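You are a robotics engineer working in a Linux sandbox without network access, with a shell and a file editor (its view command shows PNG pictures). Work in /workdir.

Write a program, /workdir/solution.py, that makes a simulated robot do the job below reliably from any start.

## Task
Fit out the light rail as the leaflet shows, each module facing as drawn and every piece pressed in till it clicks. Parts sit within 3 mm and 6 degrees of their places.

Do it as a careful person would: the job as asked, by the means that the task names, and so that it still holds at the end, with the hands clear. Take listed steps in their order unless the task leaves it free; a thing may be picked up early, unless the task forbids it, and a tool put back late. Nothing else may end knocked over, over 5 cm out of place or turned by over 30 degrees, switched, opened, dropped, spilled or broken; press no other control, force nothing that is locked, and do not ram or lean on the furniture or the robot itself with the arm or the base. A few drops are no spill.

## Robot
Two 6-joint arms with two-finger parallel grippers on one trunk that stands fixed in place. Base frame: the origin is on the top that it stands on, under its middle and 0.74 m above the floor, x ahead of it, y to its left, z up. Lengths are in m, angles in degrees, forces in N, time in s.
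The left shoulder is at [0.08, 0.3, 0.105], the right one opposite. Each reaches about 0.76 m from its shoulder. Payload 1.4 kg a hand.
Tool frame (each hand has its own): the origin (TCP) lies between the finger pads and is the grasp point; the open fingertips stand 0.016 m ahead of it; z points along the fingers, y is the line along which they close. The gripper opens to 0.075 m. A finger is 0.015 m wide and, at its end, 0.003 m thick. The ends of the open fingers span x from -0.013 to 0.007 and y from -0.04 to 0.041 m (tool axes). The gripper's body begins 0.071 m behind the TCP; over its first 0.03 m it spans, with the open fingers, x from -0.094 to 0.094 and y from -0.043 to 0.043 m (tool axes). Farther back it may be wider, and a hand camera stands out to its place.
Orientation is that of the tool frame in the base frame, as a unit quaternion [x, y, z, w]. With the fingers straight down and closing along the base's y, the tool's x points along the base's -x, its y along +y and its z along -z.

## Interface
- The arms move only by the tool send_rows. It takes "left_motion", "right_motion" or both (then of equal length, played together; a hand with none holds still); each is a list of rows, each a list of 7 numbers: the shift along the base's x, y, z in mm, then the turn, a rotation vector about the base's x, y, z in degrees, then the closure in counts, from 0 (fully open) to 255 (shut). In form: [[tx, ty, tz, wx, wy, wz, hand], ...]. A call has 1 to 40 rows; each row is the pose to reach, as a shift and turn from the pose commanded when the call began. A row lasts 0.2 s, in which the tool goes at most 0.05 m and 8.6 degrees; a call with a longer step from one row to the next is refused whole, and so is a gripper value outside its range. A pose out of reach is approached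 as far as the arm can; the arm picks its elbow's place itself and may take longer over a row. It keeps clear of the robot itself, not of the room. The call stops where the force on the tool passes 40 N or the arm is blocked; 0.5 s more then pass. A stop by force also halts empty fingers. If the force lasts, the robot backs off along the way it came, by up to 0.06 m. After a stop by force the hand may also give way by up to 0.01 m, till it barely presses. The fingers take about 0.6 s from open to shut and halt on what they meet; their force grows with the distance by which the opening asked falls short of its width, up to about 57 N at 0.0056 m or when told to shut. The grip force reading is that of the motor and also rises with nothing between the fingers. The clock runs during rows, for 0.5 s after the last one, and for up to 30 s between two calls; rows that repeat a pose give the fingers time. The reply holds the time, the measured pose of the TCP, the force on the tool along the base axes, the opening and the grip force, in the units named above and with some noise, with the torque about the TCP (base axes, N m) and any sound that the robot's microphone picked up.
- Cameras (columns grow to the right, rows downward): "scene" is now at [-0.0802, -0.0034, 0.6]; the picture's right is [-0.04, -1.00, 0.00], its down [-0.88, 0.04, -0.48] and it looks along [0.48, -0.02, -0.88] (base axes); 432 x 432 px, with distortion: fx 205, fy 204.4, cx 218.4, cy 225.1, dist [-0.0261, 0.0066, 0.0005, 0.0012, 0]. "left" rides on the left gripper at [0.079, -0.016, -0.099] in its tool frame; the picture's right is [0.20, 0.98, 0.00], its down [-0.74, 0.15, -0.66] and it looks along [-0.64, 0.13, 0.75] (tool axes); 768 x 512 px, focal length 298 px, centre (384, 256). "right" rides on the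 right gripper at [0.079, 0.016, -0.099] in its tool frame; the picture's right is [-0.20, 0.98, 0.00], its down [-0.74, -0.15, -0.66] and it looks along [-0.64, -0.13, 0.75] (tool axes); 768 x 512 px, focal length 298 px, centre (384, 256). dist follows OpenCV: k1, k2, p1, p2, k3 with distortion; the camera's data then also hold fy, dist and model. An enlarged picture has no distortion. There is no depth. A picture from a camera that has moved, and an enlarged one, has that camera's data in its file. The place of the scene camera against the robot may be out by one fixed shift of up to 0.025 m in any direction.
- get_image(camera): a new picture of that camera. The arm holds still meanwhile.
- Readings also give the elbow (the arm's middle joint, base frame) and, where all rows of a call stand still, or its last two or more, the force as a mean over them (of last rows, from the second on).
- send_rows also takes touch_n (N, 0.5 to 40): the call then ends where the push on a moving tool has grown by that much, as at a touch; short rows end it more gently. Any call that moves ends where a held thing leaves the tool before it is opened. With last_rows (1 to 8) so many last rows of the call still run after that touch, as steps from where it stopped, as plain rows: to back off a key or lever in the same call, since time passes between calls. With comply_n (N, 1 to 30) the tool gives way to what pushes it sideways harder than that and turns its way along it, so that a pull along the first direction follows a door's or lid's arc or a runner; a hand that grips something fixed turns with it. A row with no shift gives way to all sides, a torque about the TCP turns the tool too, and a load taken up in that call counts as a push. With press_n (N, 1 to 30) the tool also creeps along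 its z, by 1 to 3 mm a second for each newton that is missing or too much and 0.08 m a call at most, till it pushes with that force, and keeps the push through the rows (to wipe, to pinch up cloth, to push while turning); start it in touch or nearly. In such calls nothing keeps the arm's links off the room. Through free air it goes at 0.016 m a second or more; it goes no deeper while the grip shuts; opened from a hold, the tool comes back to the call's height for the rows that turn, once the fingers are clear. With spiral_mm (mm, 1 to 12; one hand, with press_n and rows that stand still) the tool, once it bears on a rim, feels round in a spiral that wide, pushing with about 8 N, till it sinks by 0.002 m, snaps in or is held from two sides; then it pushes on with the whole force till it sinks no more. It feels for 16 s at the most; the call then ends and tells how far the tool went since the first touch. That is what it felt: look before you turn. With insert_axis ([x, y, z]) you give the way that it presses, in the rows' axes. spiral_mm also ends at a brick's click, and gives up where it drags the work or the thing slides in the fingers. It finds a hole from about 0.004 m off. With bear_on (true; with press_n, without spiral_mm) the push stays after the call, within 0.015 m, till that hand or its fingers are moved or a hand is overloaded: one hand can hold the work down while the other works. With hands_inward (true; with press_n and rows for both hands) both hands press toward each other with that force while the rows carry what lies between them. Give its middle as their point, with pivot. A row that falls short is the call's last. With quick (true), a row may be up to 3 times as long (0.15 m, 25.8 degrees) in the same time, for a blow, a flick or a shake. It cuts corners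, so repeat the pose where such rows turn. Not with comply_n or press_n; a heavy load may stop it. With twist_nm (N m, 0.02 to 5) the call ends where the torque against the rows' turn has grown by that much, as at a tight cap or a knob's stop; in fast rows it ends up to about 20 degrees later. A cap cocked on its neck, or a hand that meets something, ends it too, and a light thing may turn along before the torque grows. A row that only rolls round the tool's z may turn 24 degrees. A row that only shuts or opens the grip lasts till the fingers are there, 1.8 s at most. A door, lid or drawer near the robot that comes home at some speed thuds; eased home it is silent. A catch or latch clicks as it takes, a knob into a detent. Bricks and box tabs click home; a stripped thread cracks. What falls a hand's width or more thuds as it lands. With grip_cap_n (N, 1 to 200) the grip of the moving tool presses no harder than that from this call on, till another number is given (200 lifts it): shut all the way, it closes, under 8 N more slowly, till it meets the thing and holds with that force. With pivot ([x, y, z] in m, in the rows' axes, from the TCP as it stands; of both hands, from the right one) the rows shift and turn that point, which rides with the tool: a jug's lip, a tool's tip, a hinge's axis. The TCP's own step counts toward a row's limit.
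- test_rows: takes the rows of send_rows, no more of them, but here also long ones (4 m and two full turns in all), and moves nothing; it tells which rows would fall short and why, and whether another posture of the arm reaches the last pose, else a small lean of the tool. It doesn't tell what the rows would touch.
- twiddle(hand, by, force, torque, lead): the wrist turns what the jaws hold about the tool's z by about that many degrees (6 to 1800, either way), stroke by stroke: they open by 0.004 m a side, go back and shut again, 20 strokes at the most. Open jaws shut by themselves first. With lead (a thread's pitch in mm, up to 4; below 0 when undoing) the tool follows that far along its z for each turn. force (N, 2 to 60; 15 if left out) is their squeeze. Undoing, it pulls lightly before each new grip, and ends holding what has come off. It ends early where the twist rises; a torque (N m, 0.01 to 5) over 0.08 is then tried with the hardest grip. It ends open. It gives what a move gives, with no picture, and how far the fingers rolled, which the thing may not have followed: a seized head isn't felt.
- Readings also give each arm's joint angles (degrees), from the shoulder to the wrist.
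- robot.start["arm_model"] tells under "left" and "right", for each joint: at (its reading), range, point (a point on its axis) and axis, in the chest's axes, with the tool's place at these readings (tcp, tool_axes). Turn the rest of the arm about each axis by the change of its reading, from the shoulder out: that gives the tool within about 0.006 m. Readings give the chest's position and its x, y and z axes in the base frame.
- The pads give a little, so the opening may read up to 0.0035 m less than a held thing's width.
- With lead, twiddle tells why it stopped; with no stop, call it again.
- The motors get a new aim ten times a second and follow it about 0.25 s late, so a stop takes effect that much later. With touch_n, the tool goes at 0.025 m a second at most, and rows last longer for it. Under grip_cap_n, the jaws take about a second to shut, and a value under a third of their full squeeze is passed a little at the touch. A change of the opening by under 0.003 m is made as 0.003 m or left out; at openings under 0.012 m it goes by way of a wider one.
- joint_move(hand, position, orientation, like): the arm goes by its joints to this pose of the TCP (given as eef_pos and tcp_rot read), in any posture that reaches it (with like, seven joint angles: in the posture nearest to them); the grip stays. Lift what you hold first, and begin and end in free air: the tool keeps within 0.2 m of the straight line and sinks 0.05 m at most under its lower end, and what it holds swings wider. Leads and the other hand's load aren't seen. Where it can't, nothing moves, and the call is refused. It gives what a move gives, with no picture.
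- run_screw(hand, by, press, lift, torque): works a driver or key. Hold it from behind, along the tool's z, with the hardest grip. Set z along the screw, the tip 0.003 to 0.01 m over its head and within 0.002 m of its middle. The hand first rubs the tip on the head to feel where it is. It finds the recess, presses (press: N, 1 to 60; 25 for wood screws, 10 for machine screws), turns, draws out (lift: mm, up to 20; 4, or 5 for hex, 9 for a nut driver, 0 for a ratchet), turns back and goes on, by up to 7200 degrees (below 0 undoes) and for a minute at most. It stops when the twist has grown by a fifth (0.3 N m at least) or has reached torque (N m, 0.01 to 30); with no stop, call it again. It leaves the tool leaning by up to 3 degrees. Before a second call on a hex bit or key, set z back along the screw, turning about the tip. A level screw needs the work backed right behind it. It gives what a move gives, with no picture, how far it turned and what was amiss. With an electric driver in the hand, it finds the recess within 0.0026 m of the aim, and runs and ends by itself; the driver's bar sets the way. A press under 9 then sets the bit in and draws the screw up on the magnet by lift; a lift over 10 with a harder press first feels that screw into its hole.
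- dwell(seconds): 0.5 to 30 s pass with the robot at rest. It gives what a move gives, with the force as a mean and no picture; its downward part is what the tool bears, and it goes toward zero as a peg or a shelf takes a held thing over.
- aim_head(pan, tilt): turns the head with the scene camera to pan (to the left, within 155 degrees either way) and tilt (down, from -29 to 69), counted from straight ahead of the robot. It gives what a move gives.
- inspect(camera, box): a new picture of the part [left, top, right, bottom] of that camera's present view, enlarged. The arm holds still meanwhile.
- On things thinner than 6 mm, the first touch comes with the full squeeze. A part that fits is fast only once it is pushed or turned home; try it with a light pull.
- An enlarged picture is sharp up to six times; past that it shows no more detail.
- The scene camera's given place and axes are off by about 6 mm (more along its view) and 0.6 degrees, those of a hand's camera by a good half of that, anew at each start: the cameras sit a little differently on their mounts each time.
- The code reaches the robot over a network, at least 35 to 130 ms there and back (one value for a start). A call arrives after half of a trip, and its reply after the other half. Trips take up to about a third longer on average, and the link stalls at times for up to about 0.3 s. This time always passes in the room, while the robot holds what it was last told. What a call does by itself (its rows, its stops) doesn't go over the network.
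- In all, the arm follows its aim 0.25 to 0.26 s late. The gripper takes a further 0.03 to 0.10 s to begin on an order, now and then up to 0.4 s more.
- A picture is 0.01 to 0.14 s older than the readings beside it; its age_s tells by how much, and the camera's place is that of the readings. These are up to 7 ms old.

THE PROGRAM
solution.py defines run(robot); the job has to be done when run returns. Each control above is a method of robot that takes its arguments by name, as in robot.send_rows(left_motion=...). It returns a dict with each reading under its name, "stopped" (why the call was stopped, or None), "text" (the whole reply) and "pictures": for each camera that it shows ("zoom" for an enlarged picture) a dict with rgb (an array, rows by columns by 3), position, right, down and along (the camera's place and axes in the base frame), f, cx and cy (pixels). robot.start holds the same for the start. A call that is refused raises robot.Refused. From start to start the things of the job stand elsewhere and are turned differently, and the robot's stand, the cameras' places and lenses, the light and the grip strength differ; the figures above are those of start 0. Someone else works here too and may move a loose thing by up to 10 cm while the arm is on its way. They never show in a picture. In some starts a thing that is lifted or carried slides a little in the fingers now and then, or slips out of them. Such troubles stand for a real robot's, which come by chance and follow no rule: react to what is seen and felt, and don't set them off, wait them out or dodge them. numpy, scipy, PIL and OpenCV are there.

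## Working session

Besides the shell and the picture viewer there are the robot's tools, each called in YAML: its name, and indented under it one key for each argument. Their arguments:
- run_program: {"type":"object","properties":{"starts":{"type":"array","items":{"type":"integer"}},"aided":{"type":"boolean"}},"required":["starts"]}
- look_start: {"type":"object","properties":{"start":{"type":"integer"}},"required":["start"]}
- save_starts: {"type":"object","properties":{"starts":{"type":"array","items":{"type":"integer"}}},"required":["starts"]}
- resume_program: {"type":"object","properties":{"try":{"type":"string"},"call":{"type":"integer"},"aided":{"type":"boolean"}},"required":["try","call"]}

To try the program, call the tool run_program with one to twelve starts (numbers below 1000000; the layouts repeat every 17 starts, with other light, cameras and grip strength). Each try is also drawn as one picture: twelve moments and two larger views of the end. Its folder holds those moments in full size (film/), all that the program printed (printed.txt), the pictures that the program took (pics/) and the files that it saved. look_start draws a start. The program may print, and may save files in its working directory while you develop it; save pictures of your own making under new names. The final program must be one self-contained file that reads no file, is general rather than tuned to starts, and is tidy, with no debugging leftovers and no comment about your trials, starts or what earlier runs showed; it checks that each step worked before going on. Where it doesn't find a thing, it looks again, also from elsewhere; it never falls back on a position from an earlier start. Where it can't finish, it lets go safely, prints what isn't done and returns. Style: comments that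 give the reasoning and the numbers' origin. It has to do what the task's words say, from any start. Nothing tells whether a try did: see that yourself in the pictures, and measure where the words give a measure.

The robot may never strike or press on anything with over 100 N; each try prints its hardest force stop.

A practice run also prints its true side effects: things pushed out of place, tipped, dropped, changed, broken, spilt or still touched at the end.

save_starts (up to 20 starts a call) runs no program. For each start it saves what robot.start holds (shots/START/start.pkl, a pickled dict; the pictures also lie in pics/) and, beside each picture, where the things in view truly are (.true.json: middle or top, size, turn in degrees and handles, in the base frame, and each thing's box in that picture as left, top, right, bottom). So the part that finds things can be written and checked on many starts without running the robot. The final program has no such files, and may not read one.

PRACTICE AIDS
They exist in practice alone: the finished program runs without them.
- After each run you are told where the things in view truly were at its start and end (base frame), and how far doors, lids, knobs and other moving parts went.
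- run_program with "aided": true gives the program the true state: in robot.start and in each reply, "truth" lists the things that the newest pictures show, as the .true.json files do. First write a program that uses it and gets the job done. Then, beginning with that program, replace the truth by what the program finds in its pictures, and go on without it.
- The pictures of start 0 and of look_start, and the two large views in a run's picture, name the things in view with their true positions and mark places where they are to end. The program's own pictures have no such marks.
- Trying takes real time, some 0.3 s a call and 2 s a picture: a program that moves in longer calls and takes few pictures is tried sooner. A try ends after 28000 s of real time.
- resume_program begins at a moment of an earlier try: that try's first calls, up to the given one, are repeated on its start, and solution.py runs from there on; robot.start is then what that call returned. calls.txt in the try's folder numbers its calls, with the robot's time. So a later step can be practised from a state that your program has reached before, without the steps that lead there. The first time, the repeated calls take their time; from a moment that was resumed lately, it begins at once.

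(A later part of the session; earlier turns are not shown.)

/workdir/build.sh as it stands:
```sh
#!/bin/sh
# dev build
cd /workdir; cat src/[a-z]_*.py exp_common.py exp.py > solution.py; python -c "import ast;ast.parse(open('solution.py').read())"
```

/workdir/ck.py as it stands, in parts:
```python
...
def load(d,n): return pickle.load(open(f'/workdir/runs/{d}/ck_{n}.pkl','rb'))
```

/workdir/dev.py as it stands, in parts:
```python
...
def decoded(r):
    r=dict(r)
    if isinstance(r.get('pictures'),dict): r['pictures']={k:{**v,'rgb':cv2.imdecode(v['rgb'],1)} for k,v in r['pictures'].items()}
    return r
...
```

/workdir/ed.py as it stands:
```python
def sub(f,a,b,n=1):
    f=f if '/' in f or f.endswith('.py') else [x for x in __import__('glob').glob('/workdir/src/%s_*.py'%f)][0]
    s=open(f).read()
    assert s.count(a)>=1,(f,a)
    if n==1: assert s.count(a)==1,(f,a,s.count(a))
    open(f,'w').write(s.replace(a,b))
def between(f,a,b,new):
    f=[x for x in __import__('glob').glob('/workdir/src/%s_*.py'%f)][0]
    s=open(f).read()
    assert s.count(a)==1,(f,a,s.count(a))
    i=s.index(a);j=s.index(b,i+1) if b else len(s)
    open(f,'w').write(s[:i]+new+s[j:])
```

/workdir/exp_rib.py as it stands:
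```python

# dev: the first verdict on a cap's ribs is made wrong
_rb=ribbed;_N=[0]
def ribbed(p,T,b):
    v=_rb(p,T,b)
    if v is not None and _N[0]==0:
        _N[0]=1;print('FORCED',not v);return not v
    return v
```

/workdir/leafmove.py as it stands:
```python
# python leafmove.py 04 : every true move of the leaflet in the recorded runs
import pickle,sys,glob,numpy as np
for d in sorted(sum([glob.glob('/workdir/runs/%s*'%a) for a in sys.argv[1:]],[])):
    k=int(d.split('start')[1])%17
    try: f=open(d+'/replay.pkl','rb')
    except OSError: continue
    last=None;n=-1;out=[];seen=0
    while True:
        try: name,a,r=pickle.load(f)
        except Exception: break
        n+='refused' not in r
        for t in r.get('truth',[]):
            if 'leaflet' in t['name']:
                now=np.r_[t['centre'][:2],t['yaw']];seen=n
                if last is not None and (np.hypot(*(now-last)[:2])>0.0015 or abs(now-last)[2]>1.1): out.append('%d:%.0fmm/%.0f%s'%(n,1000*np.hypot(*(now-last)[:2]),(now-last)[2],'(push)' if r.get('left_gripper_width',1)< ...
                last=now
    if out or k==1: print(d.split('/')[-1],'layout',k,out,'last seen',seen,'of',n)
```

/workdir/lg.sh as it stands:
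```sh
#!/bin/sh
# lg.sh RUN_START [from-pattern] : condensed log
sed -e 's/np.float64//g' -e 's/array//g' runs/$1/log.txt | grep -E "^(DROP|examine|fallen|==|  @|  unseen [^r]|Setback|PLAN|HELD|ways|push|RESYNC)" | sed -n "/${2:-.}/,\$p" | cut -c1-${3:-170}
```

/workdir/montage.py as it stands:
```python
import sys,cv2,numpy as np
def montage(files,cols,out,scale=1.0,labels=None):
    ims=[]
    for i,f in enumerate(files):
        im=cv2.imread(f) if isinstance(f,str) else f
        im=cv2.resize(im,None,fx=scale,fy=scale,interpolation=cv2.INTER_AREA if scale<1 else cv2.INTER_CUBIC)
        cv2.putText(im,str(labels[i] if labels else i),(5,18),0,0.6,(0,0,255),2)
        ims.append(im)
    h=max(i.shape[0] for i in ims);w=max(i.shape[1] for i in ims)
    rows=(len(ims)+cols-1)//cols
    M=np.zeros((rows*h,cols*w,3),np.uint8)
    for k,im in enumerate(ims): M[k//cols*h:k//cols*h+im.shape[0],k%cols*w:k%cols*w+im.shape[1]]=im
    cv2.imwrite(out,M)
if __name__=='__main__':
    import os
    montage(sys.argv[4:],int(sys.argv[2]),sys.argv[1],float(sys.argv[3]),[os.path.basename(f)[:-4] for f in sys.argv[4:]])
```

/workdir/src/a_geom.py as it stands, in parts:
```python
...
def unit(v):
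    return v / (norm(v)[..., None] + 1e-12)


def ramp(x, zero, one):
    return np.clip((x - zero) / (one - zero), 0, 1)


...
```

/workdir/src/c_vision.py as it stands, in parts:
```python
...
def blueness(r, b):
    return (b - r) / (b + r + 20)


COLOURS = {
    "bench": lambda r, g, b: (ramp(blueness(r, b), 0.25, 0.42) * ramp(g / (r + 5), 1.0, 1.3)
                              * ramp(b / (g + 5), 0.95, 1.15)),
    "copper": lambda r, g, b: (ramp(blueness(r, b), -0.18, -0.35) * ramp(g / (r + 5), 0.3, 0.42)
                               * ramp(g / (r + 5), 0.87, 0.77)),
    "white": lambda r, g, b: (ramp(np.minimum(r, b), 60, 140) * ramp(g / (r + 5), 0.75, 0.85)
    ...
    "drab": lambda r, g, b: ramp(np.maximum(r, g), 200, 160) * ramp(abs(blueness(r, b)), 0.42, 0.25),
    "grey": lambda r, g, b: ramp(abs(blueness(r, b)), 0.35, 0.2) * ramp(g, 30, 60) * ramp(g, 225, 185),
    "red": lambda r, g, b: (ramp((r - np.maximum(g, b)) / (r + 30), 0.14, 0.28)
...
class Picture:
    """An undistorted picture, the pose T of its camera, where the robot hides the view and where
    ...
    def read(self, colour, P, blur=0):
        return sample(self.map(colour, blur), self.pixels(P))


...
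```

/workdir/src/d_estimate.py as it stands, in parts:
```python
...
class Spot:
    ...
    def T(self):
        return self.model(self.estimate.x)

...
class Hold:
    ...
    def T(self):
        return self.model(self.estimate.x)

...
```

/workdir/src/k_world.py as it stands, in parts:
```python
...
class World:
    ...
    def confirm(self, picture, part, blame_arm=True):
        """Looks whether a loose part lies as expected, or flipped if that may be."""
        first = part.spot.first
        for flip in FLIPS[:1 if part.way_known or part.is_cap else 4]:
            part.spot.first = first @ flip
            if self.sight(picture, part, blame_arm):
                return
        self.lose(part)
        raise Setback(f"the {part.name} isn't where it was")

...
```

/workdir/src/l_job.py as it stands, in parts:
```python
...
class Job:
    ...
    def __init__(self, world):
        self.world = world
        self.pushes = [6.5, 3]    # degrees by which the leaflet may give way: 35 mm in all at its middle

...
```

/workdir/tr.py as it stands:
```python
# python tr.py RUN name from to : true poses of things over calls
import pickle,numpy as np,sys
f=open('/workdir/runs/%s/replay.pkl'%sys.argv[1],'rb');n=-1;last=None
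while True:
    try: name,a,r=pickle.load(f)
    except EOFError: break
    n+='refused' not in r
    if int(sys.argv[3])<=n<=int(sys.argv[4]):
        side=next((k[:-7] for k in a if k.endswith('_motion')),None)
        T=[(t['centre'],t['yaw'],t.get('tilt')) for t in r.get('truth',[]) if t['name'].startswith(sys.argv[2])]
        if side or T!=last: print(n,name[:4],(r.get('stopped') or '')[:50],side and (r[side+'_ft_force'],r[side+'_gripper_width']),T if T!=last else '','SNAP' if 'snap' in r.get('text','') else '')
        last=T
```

```bash
cd /workdir && sed -i 's/self.sight(picture, part, blame_arm):/self.sight(picture, part, blame_arm=blame_arm):/' src/k_world.py && ./build.sh && cat exp_rib.py >> solution.py
```

```text
(no output)
```

resume_program:
  try: "052_start171"
  call: 459
  aided: true

```text
start 171: the program ran to its end; ended at 1067 s after 206 calls; force stops 0; side effects: none; picture: runs/054_start171/film.png
truly, at the start (base frame, m): feed module middle [0.698, 0.454, 0.013], turned 132.0 degrees; green light module middle [0.65, 0.261, 0.016], turned 127.0 degrees; red light module middle [0.123, -0.017, 0.016], turned 100.0 degrees; white light module middle [0.35, 0.262, 0.016], turned 165.0 degrees; yellow light module middle [0.367, -0.14, 0.016], turned 67.0 degrees; purple light module middle [0.251, -0.243, 0.016], turned 64.0 degrees; end cap middle [0.155, 0.079, 0.011], turned 67.0 degrees; end cap middle [0.325, 0.157, 0.011], turned 96.0 degrees; light rail leaflet middle [0.301, 0.507, 0.133], turned 52.0 degrees
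truly, at the end (base frame, m): feed module middle [0.361, 0.057, 0.021], turned 45.0 degrees; green light module middle [0.405, 0.1, 0.024], turned 45.0 degrees; red light module middle [0.448, 0.144, 0.024], turned 45.0 degrees; white light module middle [0.492, 0.188, 0.024], turned 45.0 degrees; yellow light module middle [0.536, 0.232, 0.024], turned 45.0 degrees; purple light module middle [0.58, 0.275, 0.024], turned 45.0 degrees; end cap middle [0.329, 0.025, 0.023], turned 45.0 degrees; end cap middle [0.611, 0.307, 0.023], turned -135.0 degrees; light rail leaflet middle [0.304, 0.515, 0.133], turned 51.0 degrees
DONE {"it didn't snap in": 1} real 185
```

```bash
cd /workdir && rm resume.txt; grep -E "^(ribs|FORCED|PLAN|HELD|Setback|==)" runs/054_start171/log.txt | cut -c1-150; cp -r src bak/src_r054; ./build.sh
```

```text
ribs 5.68 1.42 0.9 0.4 0.18
FORCED False
PLAN first end cap left False 4.5 tilt 45 -37 elbow [149. 131.] spare [49. 36.]
HELD False 3.1 [310.   250.    16.65] -37
PLAN first end cap left True 0.2 tilt 0 0 elbow [121.  89.] spare [45. 10.]
HELD True 0.3 [331.88  27.19  22.5 ] 0
Setback: it didn't snap in
HELD False 2.0 [250.  190.   15.5] 0
ribs 0.29 0.16 -0.6 0.8 0.17
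PLAN first end cap right False 8.0 tilt 45 -37 elbow [ 94. 106.] spare [59. 35.]
HELD False 7.2 [130.    70.    21.73] -37
PLAN first end cap left False 4.2 tilt 50 -40 elbow [155.  91.] spare [17. 15.]
HELD False 2.9 [ 130.  -110.    15.5] -40
PLAN first end cap right True 0.4 tilt 15 15 elbow [137.  82.] spare [39.  9.]
HELD True 0.4 [331.56  27.52  22.5 ] 15
== first end cap True call 607 clock 972 real 137
ribs 15.67 1.0 0.6 0.6 0.2
PLAN second end cap right False 6.3 tilt 35 -39 elbow [ 53. 141.] spare [ 3. 42.]
HELD False 5.0 [ 250.   -170.     17.51] -39
PLAN second end cap left True 1.1 tilt 35 35 elbow [80. 51.] spare [61.  9.]
HELD True 0.7 [610.89 310.57  22.5 ] 35
== second end cap True call 662 clock 1059 real 183
```

run_program:
  starts: [256,273,290,223,224,225,226,227]
  aided: true

```text
start 256: the program ran to its end; ended at 786 s after 520 calls; force stops 0; side effects: none; picture: runs/055_start256/film.png
truly, at the start (base frame, m): feed module middle [0.698, 0.454, 0.013], turned 132.0 degrees; green light module middle [0.65, 0.261, 0.016], turned 127.0 degrees; red light module middle [0.123, -0.017, 0.016], turned 100.0 degrees; white light module middle [0.35, 0.262, 0.016], turned 165.0 degrees; yellow light module middle [0.367, -0.14, 0.016], turned 67.0 degrees; purple light module middle [0.251, -0.243, 0.016], turned 64.0 degrees; end cap middle [0.155, 0.079, 0.011], turned 67.0 degrees; end cap middle [0.325, 0.157, 0.011], turned 96.0 degrees; light rail leaflet middle [0.301, 0.507, 0.133], turned 52.0 degrees
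truly, at the end (base frame, m): feed module middle [0.361, 0.057, 0.021], turned 45.0 degrees; green light module middle [0.404, 0.1, 0.024], turned 45.0 degrees; red light module middle [0.448, 0.144, 0.024], turned 45.0 degrees; white light module middle [0.492, 0.188, 0.024], turned 45.0 degrees; yellow light module middle [0.536, 0.232, 0.024], turned 45.0 degrees; purple light module middle [0.58, 0.276, 0.024], turned 45.0 degrees; end cap middle [0.33, 0.026, 0.023], turned -135.0 degrees; end cap middle [0.611, 0.307, 0.023], turned 45.0 degrees; light rail leaflet middle [0.279, 0.532, 0.133], turned 44.0 degrees
DONE {} real 480

start 273: the program ran to its end; ended at 850 s after 537 calls; force stops 2, the hardest at 40 N; side effects: none; picture: runs/055_start273/film.png
truly, at the start (base frame, m): feed module middle [0.698, 0.454, 0.013], turned 132.0 degrees; green light module middle [0.65, 0.261, 0.016], turned 127.0 degrees; red light module middle [0.123, -0.017, 0.016], turned 100.0 degrees; white light module middle [0.35, 0.262, 0.016], turned 165.0 degrees; yellow light module middle [0.367, -0.14, 0.016], turned 67.0 degrees; purple light module middle [0.251, -0.243, 0.016], turned 64.0 degrees; end cap middle [0.155, 0.079, 0.011], turned 67.0 degrees; end cap middle [0.325, 0.157, 0.011], turned 96.0 degrees; light rail leaflet middle [0.301, 0.507, 0.133], turned 52.0 degrees
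truly, at the end (base frame, m): feed module middle [0.361, 0.057, 0.021], turned 45.0 degrees; green light module middle [0.404, 0.1, 0.024], turned 45.0 degrees; red light module middle [0.448, 0.144, 0.024], turned 45.0 degrees; white light module middle [0.492, 0.188, 0.024], turned 45.0 degrees; yellow light module middle [0.536, 0.232, 0.024], turned 45.0 degrees; purple light module middle [0.58, 0.276, 0.024], turned 45.0 degrees; end cap middle [0.329, 0.025, 0.023], turned -136.0 degrees; end cap middle [0.611, 0.307, 0.023], turned 45.0 degrees; light rail leaflet middle [0.282, 0.53, 0.133], turned 44.0 degrees
DONE {"the white module isn't where it was": 1, 'the left arm stopped: stopped in row 4 (left ': 1, 'the left arm stopped: stopped in row 3 (left ': 1} real 504

start 290: the program ran to its end; ended at 890 s after 574 calls; force stops 1, the hardest at 40 N; side effects: none; picture: runs/055_start290/film.png
truly, at the start (base frame, m): feed module middle [0.698, 0.454, 0.013], turned 132.0 degrees; green light module middle [0.65, 0.261, 0.016], turned 127.0 degrees; red light module middle [0.123, -0.017, 0.016], turned 100.0 degrees; white light module middle [0.35, 0.262, 0.016], turned 165.0 degrees; yellow light module middle [0.367, -0.14, 0.016], turned 67.0 degrees; purple light module middle [0.251, -0.243, 0.016], turned 64.0 degrees; end cap middle [0.155, 0.079, 0.011], turned 67.0 degrees; end cap middle [0.325, 0.157, 0.011], turned 96.0 degrees; light rail leaflet middle [0.301, 0.507, 0.133], turned 52.0 degrees
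truly, at the end (base frame, m): feed module middle [0.361, 0.057, 0.021], turned 45.0 degrees; green light module middle [0.404, 0.1, 0.024], turned 45.0 degrees; red light module middle [0.448, 0.144, 0.024], turned 45.0 degrees; white light module middle [0.492, 0.188, 0.024], turned 45.0 degrees; yellow light module middle [0.536, 0.232, 0.024], turned 45.0 degrees; purple light module middle [0.58, 0.276, 0.024], turned 45.0 degrees; end cap middle [0.329, 0.025, 0.023], turned -135.0 degrees; end cap middle [0.611, 0.307, 0.023], turned -135.0 degrees; light rail leaflet middle [0.281, 0.531, 0.133], turned 44.0 degrees
DONE {'the left arm stopped: stopped in row 6 (left ': 1, 'the left arm stopped: stopped in row 4 (left ': 1} real 522

start 223: the program ran to its end; ended at 1386 s after 833 calls; force stops 1, the hardest at 40 N; side effects: none; picture: runs/055_start223/film.png
truly, at the start (base frame, m): feed module middle [0.229, -0.478, 0.013], turned -153.0 degrees; green light module middle [0.32, -0.471, 0.016], turned 71.0 degrees; red light module middle [0.362, 0.109, 0.016], turned 67.0 degrees; white light module middle [0.374, -0.58, 0.016], turned 20.0 degrees; yellow light module middle [0.14, 0.194, 0.016], turned 161.0 degrees; purple light module middle [0.322, 0.264, 0.016], turned -103.0 degrees; end cap middle [0.336, -0.162, 0.011], turned 106.0 degrees; end cap middle [0.137, -0.412, 0.011], turned 58.0 degrees; light rail leaflet middle [0.546, -0.245, 0.133], turned -88.0 degrees
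truly, at the end (base frame, m): feed module middle [0.235, 0.005, 0.021], turned -90.0 degrees; green light module middle [0.235, -0.057, 0.024], turned -90.0 degrees; red light module middle [0.235, -0.119, 0.024], turned -90.0 degrees; white light module middle [0.235, -0.181, 0.024], turned -90.0 degrees; yellow light module middle [0.235, -0.243, 0.024], turned -90.0 degrees; purple light module middle [0.235, -0.305, 0.024], turned -90.0 degrees; end cap middle [0.235, 0.049, 0.023], turned -90.0 degrees; end cap middle [0.235, -0.349, 0.023], turned 90.0 degrees
DONE {'the right arm stopped: stopped in row 5 (righ': 1, "the green module isn't where it was": 1, "the green module can't be found": 1, 'seen from close by, that grasp is out of reac': 2, "it isn't seen in the fingers": 1, "the feed module isn't where it was": 1, 'the right arm stopped: stopped in row 4 (righ': 1, 'the right arm stopped: stopped in row 6 (righ': 1} real 777

start 224: the program ran to its end; ended at 752 s after 503 calls; force stops 0; side effects: none; picture: runs/055_start224/film.png
truly, at the start (base frame, m): feed module middle [0.221, -0.075, 0.013], turned 144.0 degrees; green light module middle [0.114, -0.143, 0.016], turned 109.0 degrees; red light module middle [0.523, 0.716, 0.016], turned 74.0 degrees; white light module middle [0.372, 0.04, 0.016], turned -74.0 degrees; yellow light module middle [0.532, 0.546, 0.016], turned -177.0 degrees; purple light module middle [0.329, 0.332, 0.016], turned -91.0 degrees; end cap middle [0.422, 0.15, 0.011], turned 101.0 degrees; end cap middle [0.178, 0.014, 0.011], turned -70.0 degrees; light rail leaflet middle [0.633, -0.029, 0.133], turned -130.0 degrees
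truly, at the end (base frame, m): feed module middle [0.488, 0.368, 0.021], turned -135.0 degrees; green light module middle [0.444, 0.324, 0.024], turned -135.0 degrees; red light module middle [0.4, 0.28, 0.024], turned -135.0 degrees; white light module middle [0.356, 0.236, 0.024], turned -135.0 degrees; yellow light module middle [0.312, 0.192, 0.024], turned -135.0 degrees; purple light module middle [0.268, 0.148, 0.024], turned -135.0 degrees; end cap middle [0.238, 0.117, 0.023], turned -135.0 degrees; end cap middle [0.519, 0.399, 0.023], turned -135.0 degrees
DONE {"the second end cap isn't where it was": 1} real 462

start 225: the program ran to its end; ended at 710 s after 480 calls; force stops 1, the hardest at 40 N; side effects: none; picture: runs/055_start225/film.png
truly, at the start (base frame, m): feed module middle [0.084, 0.081, 0.013], turned -5.0 degrees; green light module middle [0.115, -0.139, 0.016], turned 0.0 degrees; red light module middle [0.415, 0.193, 0.016], turned -24.0 degrees; white light module middle [0.177, -0.237, 0.016], turned -155.0 degrees; yellow light module middle [0.207, 0.16, 0.016], turned -145.0 degrees; purple light module middle [0.278, 0.08, 0.016], turned -144.0 degrees; end cap middle [0.211, -0.013, 0.011], turned -108.0 degrees; end cap middle [0.034, -0.087, 0.011], turned -97.0 degrees; light rail leaflet middle [0.538, -0.045, 0.133], turned -117.0 degrees
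truly, at the end (base frame, m): feed module middle [0.346, 0.226, 0.021], turned -135.0 degrees; green light module middle [0.303, 0.182, 0.024], turned -135.0 degrees; red light module middle [0.259, 0.139, 0.024], turned -135.0 degrees; white light module middle [0.215, 0.095, 0.024], turned -135.0 degrees; yellow light module middle [0.171, 0.051, 0.024], turned -135.0 degrees; purple light module middle [0.127, 0.007, 0.024], turned -135.0 degrees; end cap middle [0.377, 0.257, 0.023], turned -135.0 degrees; end cap middle [0.096, -0.024, 0.023], turned -135.0 degrees
DONE {'the right arm stopped: stopped in row 9 (righ': 1, 'the right arm stopped: stopped in row 4 (righ': 1} real 461

start 226: the program ran to its end; ended at 641 s after 436 calls; force stops 0; side effects: none; picture: runs/055_start226/film.png
truly, at the start (base frame, m): feed module middle [0.247, -0.16, 0.013], turned -131.0 degrees; green light module middle [-0.044, 0.149, 0.016], turned 101.0 degrees; red light module middle [0.245, 0.269, 0.016], turned -80.0 degrees; white light module middle [0.331, 0.13, 0.016], turned 131.0 degrees; yellow light module middle [0.625, 0.195, 0.016], turned 10.0 degrees; purple light module middle [0.453, 0.044, 0.016], turned 79.0 degrees; end cap middle [0.494, 0.481, 0.011], turned 106.0 degrees; end cap middle [0.307, 0.024, 0.011], turned 138.0 degrees; light rail leaflet middle [0.536, -0.091, 0.133], turned -135.0 degrees
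truly, at the end (base frame, m): feed module middle [0.417, 0.297, 0.021], turned -135.0 degrees; green light module middle [0.373, 0.253, 0.024], turned -135.0 degrees; red light module middle [0.329, 0.209, 0.024], turned -135.0 degrees; white light module middle [0.286, 0.166, 0.024], turned -135.0 degrees; yellow light module middle [0.242, 0.122, 0.024], turned -135.0 degrees; purple light module middle [0.198, 0.078, 0.024], turned -135.0 degrees; end cap middle [0.167, 0.047, 0.023], turned 45.0 degrees; end cap middle [0.448, 0.328, 0.023], turned 45.0 degrees
DONE {'the left arm stopped: out of reach': 1} real 412

start 227: the program ran to its end; ended at 690 s after 444 calls; force stops 0; side effects: none; picture: runs/055_start227/film.png
truly, at the start (base frame, m): feed module middle [0.38, -0.286, 0.013], turned 92.0 degrees; green light module middle [0.166, -0.496, 0.016], turned -6.0 degrees; red light module middle [0.297, -0.072, 0.016], turned -149.0 degrees; white light module middle [0.327, -0.496, 0.016], turned -45.0 degrees; yellow light module middle [0.21, 0.16, 0.016], turned -138.0 degrees; purple light module middle [0.166, -0.016, 0.016], turned -125.0 degrees; end cap middle [0.294, -0.22, 0.011], turned -12.0 degrees; end cap middle [0.339, 0.043, 0.011], turned 103.0 degrees; light rail leaflet middle [0.572, -0.056, 0.133], turned -97.0 degrees
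truly, at the end (base frame, m): feed module middle [0.235, 0.055, 0.021], turned -90.0 degrees; green light module middle [0.235, -0.007, 0.024], turned -90.0 degrees; red light module middle [0.235, -0.07, 0.024], turned -90.0 degrees; white light module middle [0.235, -0.131, 0.024], turned -90.0 degrees; yellow light module middle [0.235, -0.193, 0.025], turned -90.0 degrees; purple light module middle [0.235, -0.255, 0.024], turned -90.0 degrees; end cap middle [0.235, -0.299, 0.023], turned 90.0 degrees
DONE {'the right arm stopped: stopped in row 32 (rig': 1} real 429
```

```bash
cd /workdir && export OMP_NUM_THREADS=1; python chk.py 055; python leafmove.py 055; grep -h -A3 "^push " runs/055_start2{56,73,90}/log.txt | grep -v "^sight" | cut -c1-220; ./lg.sh 055_start223 | head -120
```

```text
055_start223 ok  mm 0.5 deg 0 snaps 8 
055_start224 ok  mm 0.8 deg 0 snaps 8 
055_start225 ok  mm 0.7 deg 0 snaps 8 
055_start226 ok  mm 0.6 deg 1 snaps 8 
055_start227 ok  mm 1.0 deg 1 snaps 8 
055_start256 ok  mm 0.8 deg 0 snaps 8 
055_start273 ok  mm 0.8 deg 1 snaps 8 
055_start290 ok  mm 0.8 deg 0 snaps 8 
055_start256 layout 1 ['80:33mm/-8(push)'] last seen 520 of 520
055_start273 layout 1 ['76:30mm/-8(push)'] last seen 537 of 537
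055_start290 layout 1 ['72:31mm/-8(push)'] last seen 574 of 574
push left [ 0  1  2  7  8  9 10 11 12 13 14 19 20 21 22 23 24 25 31 32 33 34 35] [ 21.22 -10.93 -19.57  12.66  -9.94 -12.4   11.17  21.22  23.56  19.3    6.47  22.1   21.34  21.51  21.34  22.1   24.14  22.83  23.08  17.5
pushed [1.35 23.77 0.00 | 0.00 0.00 -6.50] [8.76 17.39 0.00 | 0.00 0.00 -9.30]
PLAN feed module left False 6.0 tilt 50 50 elbow [ 48. 149.] spare [13. 19.]
--
push left [ 0  1  2  7  8  9 10 11 12 13 14 19 20 21 22 23 24 25 31 32 33 34 35] [ 21.22 -10.93 -19.57  12.66  -9.94 -12.4   11.17  21.22  23.56  19.3    6.47  22.1   21.34  21.51  21.34  22.1   24.14  22.83  23.08  19.2
pushed [1.35 23.77 0.00 | 0.00 0.00 -6.50] [1.35 23.77 0.00 | 0.00 0.00 -6.50]
--
push left [ 0  1  2  7  8  9 10 11 12 13 14 19 20 21 22 23 24 25 31 32 33 34 35] [ 21.22 -10.93 -19.57  12.66  -9.94 -12.4   11.17  21.22  23.56  19.3    6.47  22.1   21.34  21.51  21.34  22.1   24.14  22.83  23.08  21.3
pushed [1.35 23.77 0.00 | 0.00 0.00 -6.50] [9.77 14.71 0.00 | 0.00 0.00 -7.70]
PLAN feed module left False 6.2 tilt 50 50 elbow [ 46. 148.] spare [ 7. 14.]
  unseen second end cap 61
== survey call 70 clock 120 real 103
ways [125  59  59  57] 1.0 0.17
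PLAN feed module right True 0.7 tilt 5 5 elbow [125.  94.] spare [27.  6.]
HELD True 0.8 [236.25   6.45  20.  ] 5
  @call 86
Setback: the right arm stopped: stopped in row 5 (right hand): the held thing left the tool; the commanded pose is now the measured one
examine feed module [ 0.34 -0.36  0.01] [((0.86), 64, ([ 331.37, -373.22,   15.38]), 179), ((0.96), 71, ([ 331.51, -372.21,   13.23]), 177)]
fallen True [0.00 0.00 -0.23 | 0.16 -2.69 -0.00]
PLAN feed module right False 3.6 tilt -40 50 elbow [119. 130.] spare [8. 9.]
  unseen green module 98
  unseen green module 98
  unseen green module 98
  unseen green module 98
  @call 98
Setback: the green module isn't where it was
examine green module [ 0.24 -0.37  0.04] [((0.0), 0, ([ 267.01, -301.41,   29.97]), 86), ((0.0), 0, ([ 267.01, -301.41,   29.97]), 86)]
examine green module [ 0.24 -0.32  0.04] [((0.0), 0, ([ 276.54, -254.88,   56.41]), 88), ((0.0), 0, ([ 276.54, -254.88,   56.41]), 88)]
  @call 160
Setback: the green module can't be found
PLAN feed module right False 4.3 tilt 45 -37 elbow [119. 105.] spare [36.  7.]
HELD False 3.3 [ 250.  -470.    30.3] -40
PLAN feed module right False 2.1 tilt 10 10 elbow [120. 112.] spare [71. 86.]
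HELD False 2.1 [  10. -590.   29.] 10
PLAN feed module right False 3.0 tilt 35 35 elbow [136. 113.] spare [36. 54.]
HELD False 2.4 [130.  70.  29.] 35
  unseen feed module 224
ways [ 47 -23 -21  47] -0.74 0.21
  unseen feed module 229
ways [ 49 -19 -21  49] -0.86 0.2
PLAN feed module left False 2.1 tilt 5 5 elbow [118. 115.] spare [51. 45.]
  unseen feed module 235
  @call 235
Setback: seen from close by, that grasp is out of reach
  unseen feed module 239
ways [ 16 -44 -50  16] -0.85 0.2
  unseen feed module 244
ways [  7 -61 -61   7] -0.9 0.2
PLAN feed module right False 2.4 tilt 10 10 elbow [ 90. 112.] spare [53. 86.]
  unseen feed module 253
  unseen feed module 258
  @call 258
Setback: it isn't seen in the fingers
HELD False 2.1 [  70. -590.   29.] 10
  unseen feed module 261
  unseen feed module 269
ways [58  4 -4 58] -0.87 0.19
PLAN feed module right False 3.0 tilt 35 35 elbow [137.  79.] spare [37. 54.]
HELD False 2.4 [250. 130.  29.] 35
  unseen feed module 292
ways [ 44 -24 -24  44] -0.9 0.2
ways [14 62 62 10] 0.88 0.2
PLAN feed module left False 2.1 tilt 5 5 elbow [114. 115.] spare [50. 45.]
  unseen feed module 302
  @call 302
Setback: seen from close by, that grasp is out of reach
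  unseen feed module 306
ways [ 35 -30 -25  35] -0.84 0.2
  unseen feed module 312
ways [ 31 -37 -37  31] -0.88 0.22
PLAN feed module left False 2.8 tilt 35 35 elbow [141. 142.] spare [40. 27.]
HELD False 2.4 [250. 130.  29.] 35
  unseen feed module 334
ways [ 28 -38 -38  28] -0.79 0.2
  unseen feed module 338
ways [ 38 -30 -30  38] -0.76 0.2
PLAN feed module left False 2.1 tilt 5 5 elbow [115. 115.] spare [43. 45.]
HELD False 2.1 [310. 370.  29.] 5
PLAN feed module left False 2.8 tilt 35 35 elbow [141. 135.] spare [38. 39.]
HELD False 2.4 [130.  10.  29.] 35
  unseen feed module 380
  unseen feed module 380
  unseen feed module 380
  unseen feed module 380
  @call 380
Setback: the feed module isn't where it was
examine feed module [0.15 0.01 0.01] [((0.46), 32, ([135.05,   8.89,  29.86]), 91), ((0.49), 36, ([138.61,   7.13,  31.94]), 96)]
examine feed module [ 0.29 -0.43  0.01] [((0.92), 131, ([ 284.28, -432.15,   13.04]), 2), ((1.0), 142, ([ 285.81, -432.68,   11.36]), 0)]
fallen True [0.00 0.00 -1.64 | -0.09 -0.11 0.00]
ways [128  64  64  58] 0.97 0.17
PLAN feed module right True 1.9 tilt 25 25 elbow [119. 116.] spare [52.  5.]
HELD True 1.4 [235.01   6.52  20.  ] 25
  @call 438
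== feed module True call 441 clock 794 real 460
examine green module [0.15 0.01 0.01] [((0.9), 101, ([133.83,   9.03,  28.67]), 90), ((0.91), 67, ([133.22,   9.49,  30.  ]), 90)]
fallen True [-0.33 0.00 0.00 | -0.00 0.12 -0.37]
ways [100  64  64  14] 0.87 0.21
PLAN green module right False 4.1 tilt 50 -40 elbow [153. 132.] spare [29. 30.]
HELD False 3.4 [ 250. -470.   13.] -40
PLAN green module right True 0.6 tilt 0 0 elbow [122. 105.] spare [58.  6.]
HELD True 0.7 [236.29 -54.88  20.  ] 0
== green module True call 519 clock 902 real 521
ways [127  72  72  13] 0.89 0.18
PLAN red module left True 1.0 tilt 15 15 elbow [99. 72.] spare [78.  5.]
HELD True 0.6 [ 236.9  -116.66   20.  ] 16
== red module True call 556 clock 955 real 550
ways [117  71  71  31] 0.99 0.19
PLAN white module right True 1.6 tilt -5 -5 elbow [ 89. 125.] spare [82.  6.]
HELD True 0.9 [ 237.77 -178.5    20.  ] -5
== white module True call 592 clock 1009 real 576
ways [110  50  50 -10] 1.0 0.18
PLAN yellow module left False 2.8 tilt 0 0 elbow [142.  91.] spare [26. 12.]
HELD False 3.0 [130.  10.  13.] 0
PLAN yellow module right True 0.7 tilt 0 0 elbow [108. 135.] spare [14.  6.]
HELD True 0.6 [ 238.65 -240.65   20.  ] 0
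== yellow module True call 648 clock 1094 real 620
ways [108  54  54   0] 0.87 0.2
PLAN purple module left False 2.7 tilt -5 -5 elbow [122. 111.] spare [86. 17.]
HELD False 2.7 [130.  10.  13.] -5
PLAN purple module right True 0.7 tilt 0 0 elbow [108. 139.] spare [14.  6.]
  @call 681
Setback: the right arm stopped: stopped in row 6 (right hand): the held thing left the tool; the commanded pose is now the measured one
examine purple module [0.12 0.01 0.01] [((0.92), 124, ([125.01,   9.  ,  12.21]), 0), ((0.99), 135, ([124.61,   8.94,  12.36]), 1)]
fallen True [0.00 0.00 -0.64 | 0.51 -0.15 0.00]
ways [103  44  44 -18] 0.95 0.17
PLAN purple module right True 1.0 tilt 10 10 elbow [111. 139.] spare [8. 6.]
HELD True 0.9 [ 239.26 -302.32   20.  ] 11
== purple module True call 725 clock 1229 real 685
PLAN first end cap right False 4.6 tilt -35 47 elbow [115. 149.] spare [20. 18.]
HELD False 3.8 [  10.   -650.     16.65] 47
```

```bash
cd /workdir && export OMP_NUM_THREADS=1; python tr.py 055_start223 feed 78 400 | grep "\[(" | sed 's/ send  ([^)]*)//' | head -30;  python tr.py 055_start223 green 70 400 | grep "\[(" | sed 's/ send  ([^)]*)//' | head -30; ls runs/055_start223/*.jpg | head -30; grep -n "def match_fallen" -A48 src/g_find.py
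```

```text
78 [([0.229, -0.478, 0.013], -153.0, 0)] 
82 [([0.229, -0.477, 0.013], -153.0, 0)] 
83 [([0.228, -0.476, 0.062], -152.0, 0)] 
85 send stopped in row 5 (right hand): the held thing left ([0.1, 0.6, -0.4], 0.0) [([0.273, -0.426, 0.013], -114.0, 0)] 
175 [([0.271, -0.433, 0.013], -114.0, 0)] 
176 [([0.271, -0.433, 0.015], -114.0, 4)] 
177 [([0.272, -0.433, 0.015], -114.0, 4)] 
178 [([0.271, -0.434, 0.015], -114.0, 4)] 
179 [([0.279, -0.434, 0.013], -112.0, 0)] 
70 insp  None [([0.32, -0.471, 0.016], 71.0, 0)] 
85 send stopped in row 5 (right hand): the held thing left ([0.1, 0.6, -0.4], 0.0) [([0.327, -0.375, 0.016], 83.0, 0)] 
170 [([0.33, -0.357, 0.063], 83.0, 0)] 
172 [([0.23, -0.427, 0.085], 160.0, 75)] 
173 [([0.244, -0.451, 0.079], -86.0, 86)] 
175 [([0.24, -0.47, 0.04], -80.0, 87)] 
176 [([0.241, -0.471, 0.037], -65.0, 88)] 
177 [([0.241, -0.472, 0.037], -59.0, 88)] 
178 [([0.241, -0.472, 0.037], -55.0, 88)] 
179 [([0.237, -0.471, 0.029], -91.0, 90)] 
191 [([0.237, -0.471, 0.029], 179.0, 90)] 
192 [([0.236, -0.468, 0.079], 178.0, 90)] 
194 [([0.0, -0.579, 0.076], -146.0, 89)] 
196 [([0.0, -0.582, 0.033], -156.0, 90)] 
197 [([0.0, -0.582, 0.029], -165.0, 90)] 
198 [([0.0, -0.582, 0.029], 174.0, 90)] 
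199 [([0.0, -0.582, 0.029], 172.0, 90)] 
200 [([0.0, -0.582, 0.029], -91.0, 90)] 
209 [([0.0, -0.582, 0.029], -139.0, 90)] 
210 [([0.002, -0.568, 0.078], -56.0, 90)] 
212 [([0.374, -0.278, 0.084], 139.0, 90)] 
213 [([0.144, 0.046, 0.072], -92.0, 91)] 
214 get_  None [([0.144, 0.046, 0.072], -91.0, 91)] 
215 [([0.136, 0.061, 0.034], -170.0, 90)] 
216 [([0.135, 0.062, 0.029], -146.0, 90)] 
217 [([0.135, 0.063, 0.029], -137.0, 90)] 
218 [([0.135, 0.062, 0.029], 119.0, 90)] 
256 [([0.135, 0.063, 0.029], 63.0, 90)] 
257 [([0.135, 0.059, 0.076], 74.0, 89)] 
259 [([0.351, -0.412, 0.087], -70.0, 90)] 
runs/055_start223/fail_224_feed.jpg
runs/055_start223/fail_229_feed.jpg
runs/055_start223/fail_235_feed.jpg
runs/055_start223/fail_239_feed.jpg
runs/055_start223/fail_244_feed.jpg
runs/055_start223/fail_253_feed.jpg
runs/055_start223/fail_258_feed.jpg
runs/055_start223/fail_261_feed.jpg
runs/055_start223/fail_269_feed.jpg
runs/055_start223/fail_292_feed.jpg
runs/055_start223/fail_302_feed.jpg
runs/055_start223/fail_306_feed.jpg
runs/055_start223/fail_312_feed.jpg
runs/055_start223/fail_334_feed.jpg
runs/055_start223/fail_338_feed.jpg
runs/055_start223/fail_380_feed.jpg
runs/055_start223/fail_405_rail.jpg
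runs/055_start223/fail_61_second.jpg
runs/055_start223/fail_91_rail.jpg
runs/055_start223/fail_98_green.jpg
187:def match_fallen(pictures, part, middle, known):
188-    """Of those poses and their flips, the one with which the most edges agree: a fit for each picture."""
189-    cover = variance(2, 4)
190-    return max(([Fit([picture], part, search(picture, part, T @ flip, cover, known, on_bench=False), cover, known)
191-                 for picture in pictures]
192-                for T in fallen_poses(pictures, part, middle, known) for flip in FLIPS[:1 if part.is_cap else 4]),
193-               key=lambda fits: sum(fit.count - fit.misses for fit in fits))
```

```bash
cd /workdir && cat > hue.py <<'E'
exec(open('/workdir/dev.py').read())
import collections
D=collections.defaultdict(list)
for d in sorted(glob.glob('/workdir/runs/04[6-9]*')+glob.glob('/workdir/runs/05[25]*')):
    f=open(d+'/replay.pkl','rb');n=0
    while n<260:
        try: name,a,r=pickle.load(f)
        except Exception: break
        n+=1
        if name!='inspect' or a['camera']=='scene' or not r.get('truth'): continue
        p=Picture(decoded(r)['pictures']['zoom']);h,w=p.rgb.shape[:2]
        c=cv2.GaussianBlur(p.rgb,(0,0),0.7)[h*3//10:h*7//10:6,w*3//10:w*7//10:6].reshape(-1,3)
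        # the thing looked at: nearest to the optical axis of the zoom
        ray=unit(p.T[:3,:3]@np.r_[(np.array([w/2,h/2])-p.centre)/p.f,1])
        t=max(r['truth'],key=lambda t:unit(np.array(t['centre'])-p.eye)@ray)
        if unit(np.array(t['centre'])-p.eye)@ray<0.99: continue
        R,G,B=c.T;k=COLOURS['grey'](R,G,B)>0.5
        D[t['name'].split()[0]].append((k.mean(),((G-np.maximum(R,B))/(G+30))[k],((np.minimum(R,B)-G)/(G+30))[k],G[k]))
for k,v in D.items():
    print(k,len(v),'share grey %.2f'%np.mean([x[0] for x in v]))
    for j,nm in ((1,'g over'),(2,'g under'),(3,'G')):
        a=np.concatenate([x[j] for x in v])
        if len(a): print('    ',nm,np.percentile(a,[1,10,50,90,99,99.9]).round(2))
E
export OMP_NUM_THREADS=1; time python hue.py
```

```text
feed 79 share grey 0.61
     g over [-0.13 -0.06 -0.02  0.01  0.19  0.55]
     g under [-0.29 -0.13 -0.1  -0.05 -0.03 -0.01]
     G [ 46.23  54.97 101.94 173.98 193.61 203.73]
green 78 share grey 0.54
     g over [-0.28 -0.06  0.41  0.5   0.54  0.55]
     g under [-0.59 -0.54 -0.46 -0.14 -0.1  -0.05]
     G [ 48.47  72.14 169.68 195.66 203.03 204.74]
red 50 share grey 0.08
     g over [-0.89 -0.34 -0.08 -0.02  0.    0.03]
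     g under [-0.2  -0.17 -0.13  0.    0.32  0.39]
     G [ 45.48  49.07  68.52 141.61 203.63 203.99]
white 60 share grey 0.16
     g over [-0.3  -0.11 -0.03  0.02  0.05  0.39]
     g under [-0.25 -0.18 -0.13 -0.05  0.    0.  ]
     G [ 46.    55.45 115.22 194.07 203.95 204.84]
yellow 41 share grey 0.09
     g over [-0.34 -0.18 -0.07 -0.02  0.02  0.07]
     g under [-0.29 -0.22 -0.15 -0.11 -0.    0.  ]
     G [ 45.56  50.    72.97 145.47 203.64 204.53]
purple 5 share grey 0.32
     g over [-0.83 -0.71 -0.58 -0.03  0.    0.02]
     g under [-0.16 -0.13  0.33  0.45  0.49  0.52]
     G [ 49.08  70.2   95.86 110.91 180.4  194.39]
end 4 share grey 0.15
     g over [-0.11 -0.05 -0.04 -0.01  0.01  0.03]
     g under [-0.18 -0.18 -0.12 -0.09 -0.06 -0.02]
     G [ 45.27  50.9   86.39  94.77  97.45 100.88]
real	0m7.476s
user	0m5.651s
sys	0m1.586s
```

```bash
cd /workdir && cat > /tmp/e5.py <<'E'
from ed import *
sub('c','''COLOURS = {
''','''def tinge(r, g, b):
    """How far toward green or purple a colour is: up to 0.03 on grey, and 0.4 on those modules."""
    return abs(g - np.clip(g, np.minimum(r, b), np.maximum(r, b))) / (g + 30)


COLOURS = {
''')
sub('c','''    "grey": lambda r, g, b: ramp(abs(blueness(r, b)), 0.35, 0.2) * ramp(g, 30, 60) * ramp(g, 225, 185),''',
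'''    "grey": lambda r, g, b: (ramp(abs(blueness(r, b)), 0.35, 0.2) * ramp(tinge(r, g, b), 0.16, 0.08)
                             * ramp(g, 30, 60) * ramp(g, 225, 185)),''')
sub('l','self.pushes = [6.5, 3]    # degrees by which the leaflet may give way: 35 mm in all at its middle','self.pushes = [6.5, 2]    # degrees by which the leaflet may give way: some 4 cm in all at its middle')
E
PYTHONPATH=. python /tmp/e5.py; export OMP_NUM_THREADS=1; grep -B6 -A8 "out of reach" runs/055_start226/log.txt | cut -c1-170; grep -B3 -A8 "@call" runs/055_start227/log.txt | cut -c1-170; L=1 python rp.py runs/055_start223 70 g223 98 2>&1 | grep -v "^sight" | tail -12 | cut -c1-200
```

```text
grip 0.0389 59.9
HELD False 2.2 [-50. 130.  13.] 15
put -0.4512354992788764 [0.13 1.23 -0.45 | 0.00 0.00 0.00]
ways [119  62  62   6] 0.98 0.18
PLAN green module left True 2.3 tilt 25 25 elbow [147. 122.] spare [21.  5.]
  @call 133
Setback: the left arm stopped: out of reach
PLAN green module left False 3.1 tilt 10 10 elbow [134. 140.] spare [30.  6.]
RESYNC [7.47 -19.47 13.09 | -0.80 4.61 1.13]
take [-0.12  0.22  0.8 ]
grip 0.0568 60.1
HELD False 2.7 [ 70. 130.  13.] 11
put -0.7566758530048803 [-0.82 1.41 -0.76 | 0.00 0.00 0.00]
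PLAN green module left True 0.6 tilt 0 0 elbow [134. 106.] spare [19.  6.]
take [-0.72  0.44  0.18]
take [ 0.21 -0.47  0.15]
grip 0.0391 52.2
HELD False 3.1 [  10.   -590.     16.65] -37
  @call 325
Setback: the right arm stopped: stopped in row 32 (right hand): the held thing left the tool; the commanded pose is now the measured one
  unseen rail 330
  unseen rail 333
examine first end cap [ 0.09 -0.58  0.01] [(np.float64(0.98), 53, array([  85.02, -593.56,   14.12]), 89), (np.float64(0.93), 50, array([  86.71, -595.66,   15.86]), 90)]
fallen True [3.12 0.00 0.00 | 0.00 1.50 0.50]
ribs 0.14 0.07 0.8 0.6 0.19
ribs 7.41 0.81 -0.8 0.5 0.19
PLAN first end cap right False 4.7 tilt -35 47 elbow [107. 129.] spare [82. 86.]
take [ 0.25  0.57 -0.01]
grip 0.0389 55.7
HELD True 0.8 [236.25   6.45  20.  ] 5
  @call 86
Setback: the right arm stopped: stopped in row 5 (right hand): the held thing left the tool; the commanded pose is now the measured one
RESYNC [-65.22 66.56 18.29 | 0.37 -0.11 0.01]
  unseen rail 91
RESYNC [ 0.04  0.12 -0.    0.44  0.13 -2.48]
examine feed module [ 0.27 -0.43  0.01] [(np.float64(0.97), 71, array([ 277.5 , -424.14,   14.61]), 1), (np.float64(0.88), 53, array([ 277.66, -423.68,   12.18]), 1)]
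fallen True [0.00 0.00 1.61 | 0.34 0.52 0.00]
RESYNC [-46.23 -77.71 -29.46 | -2.59 10.78 7.88]
diverged call 97 get_image
```

```bash
cd /workdir && cp -r src bak/src_r056; ./build.sh
```

```text
(no output)
```

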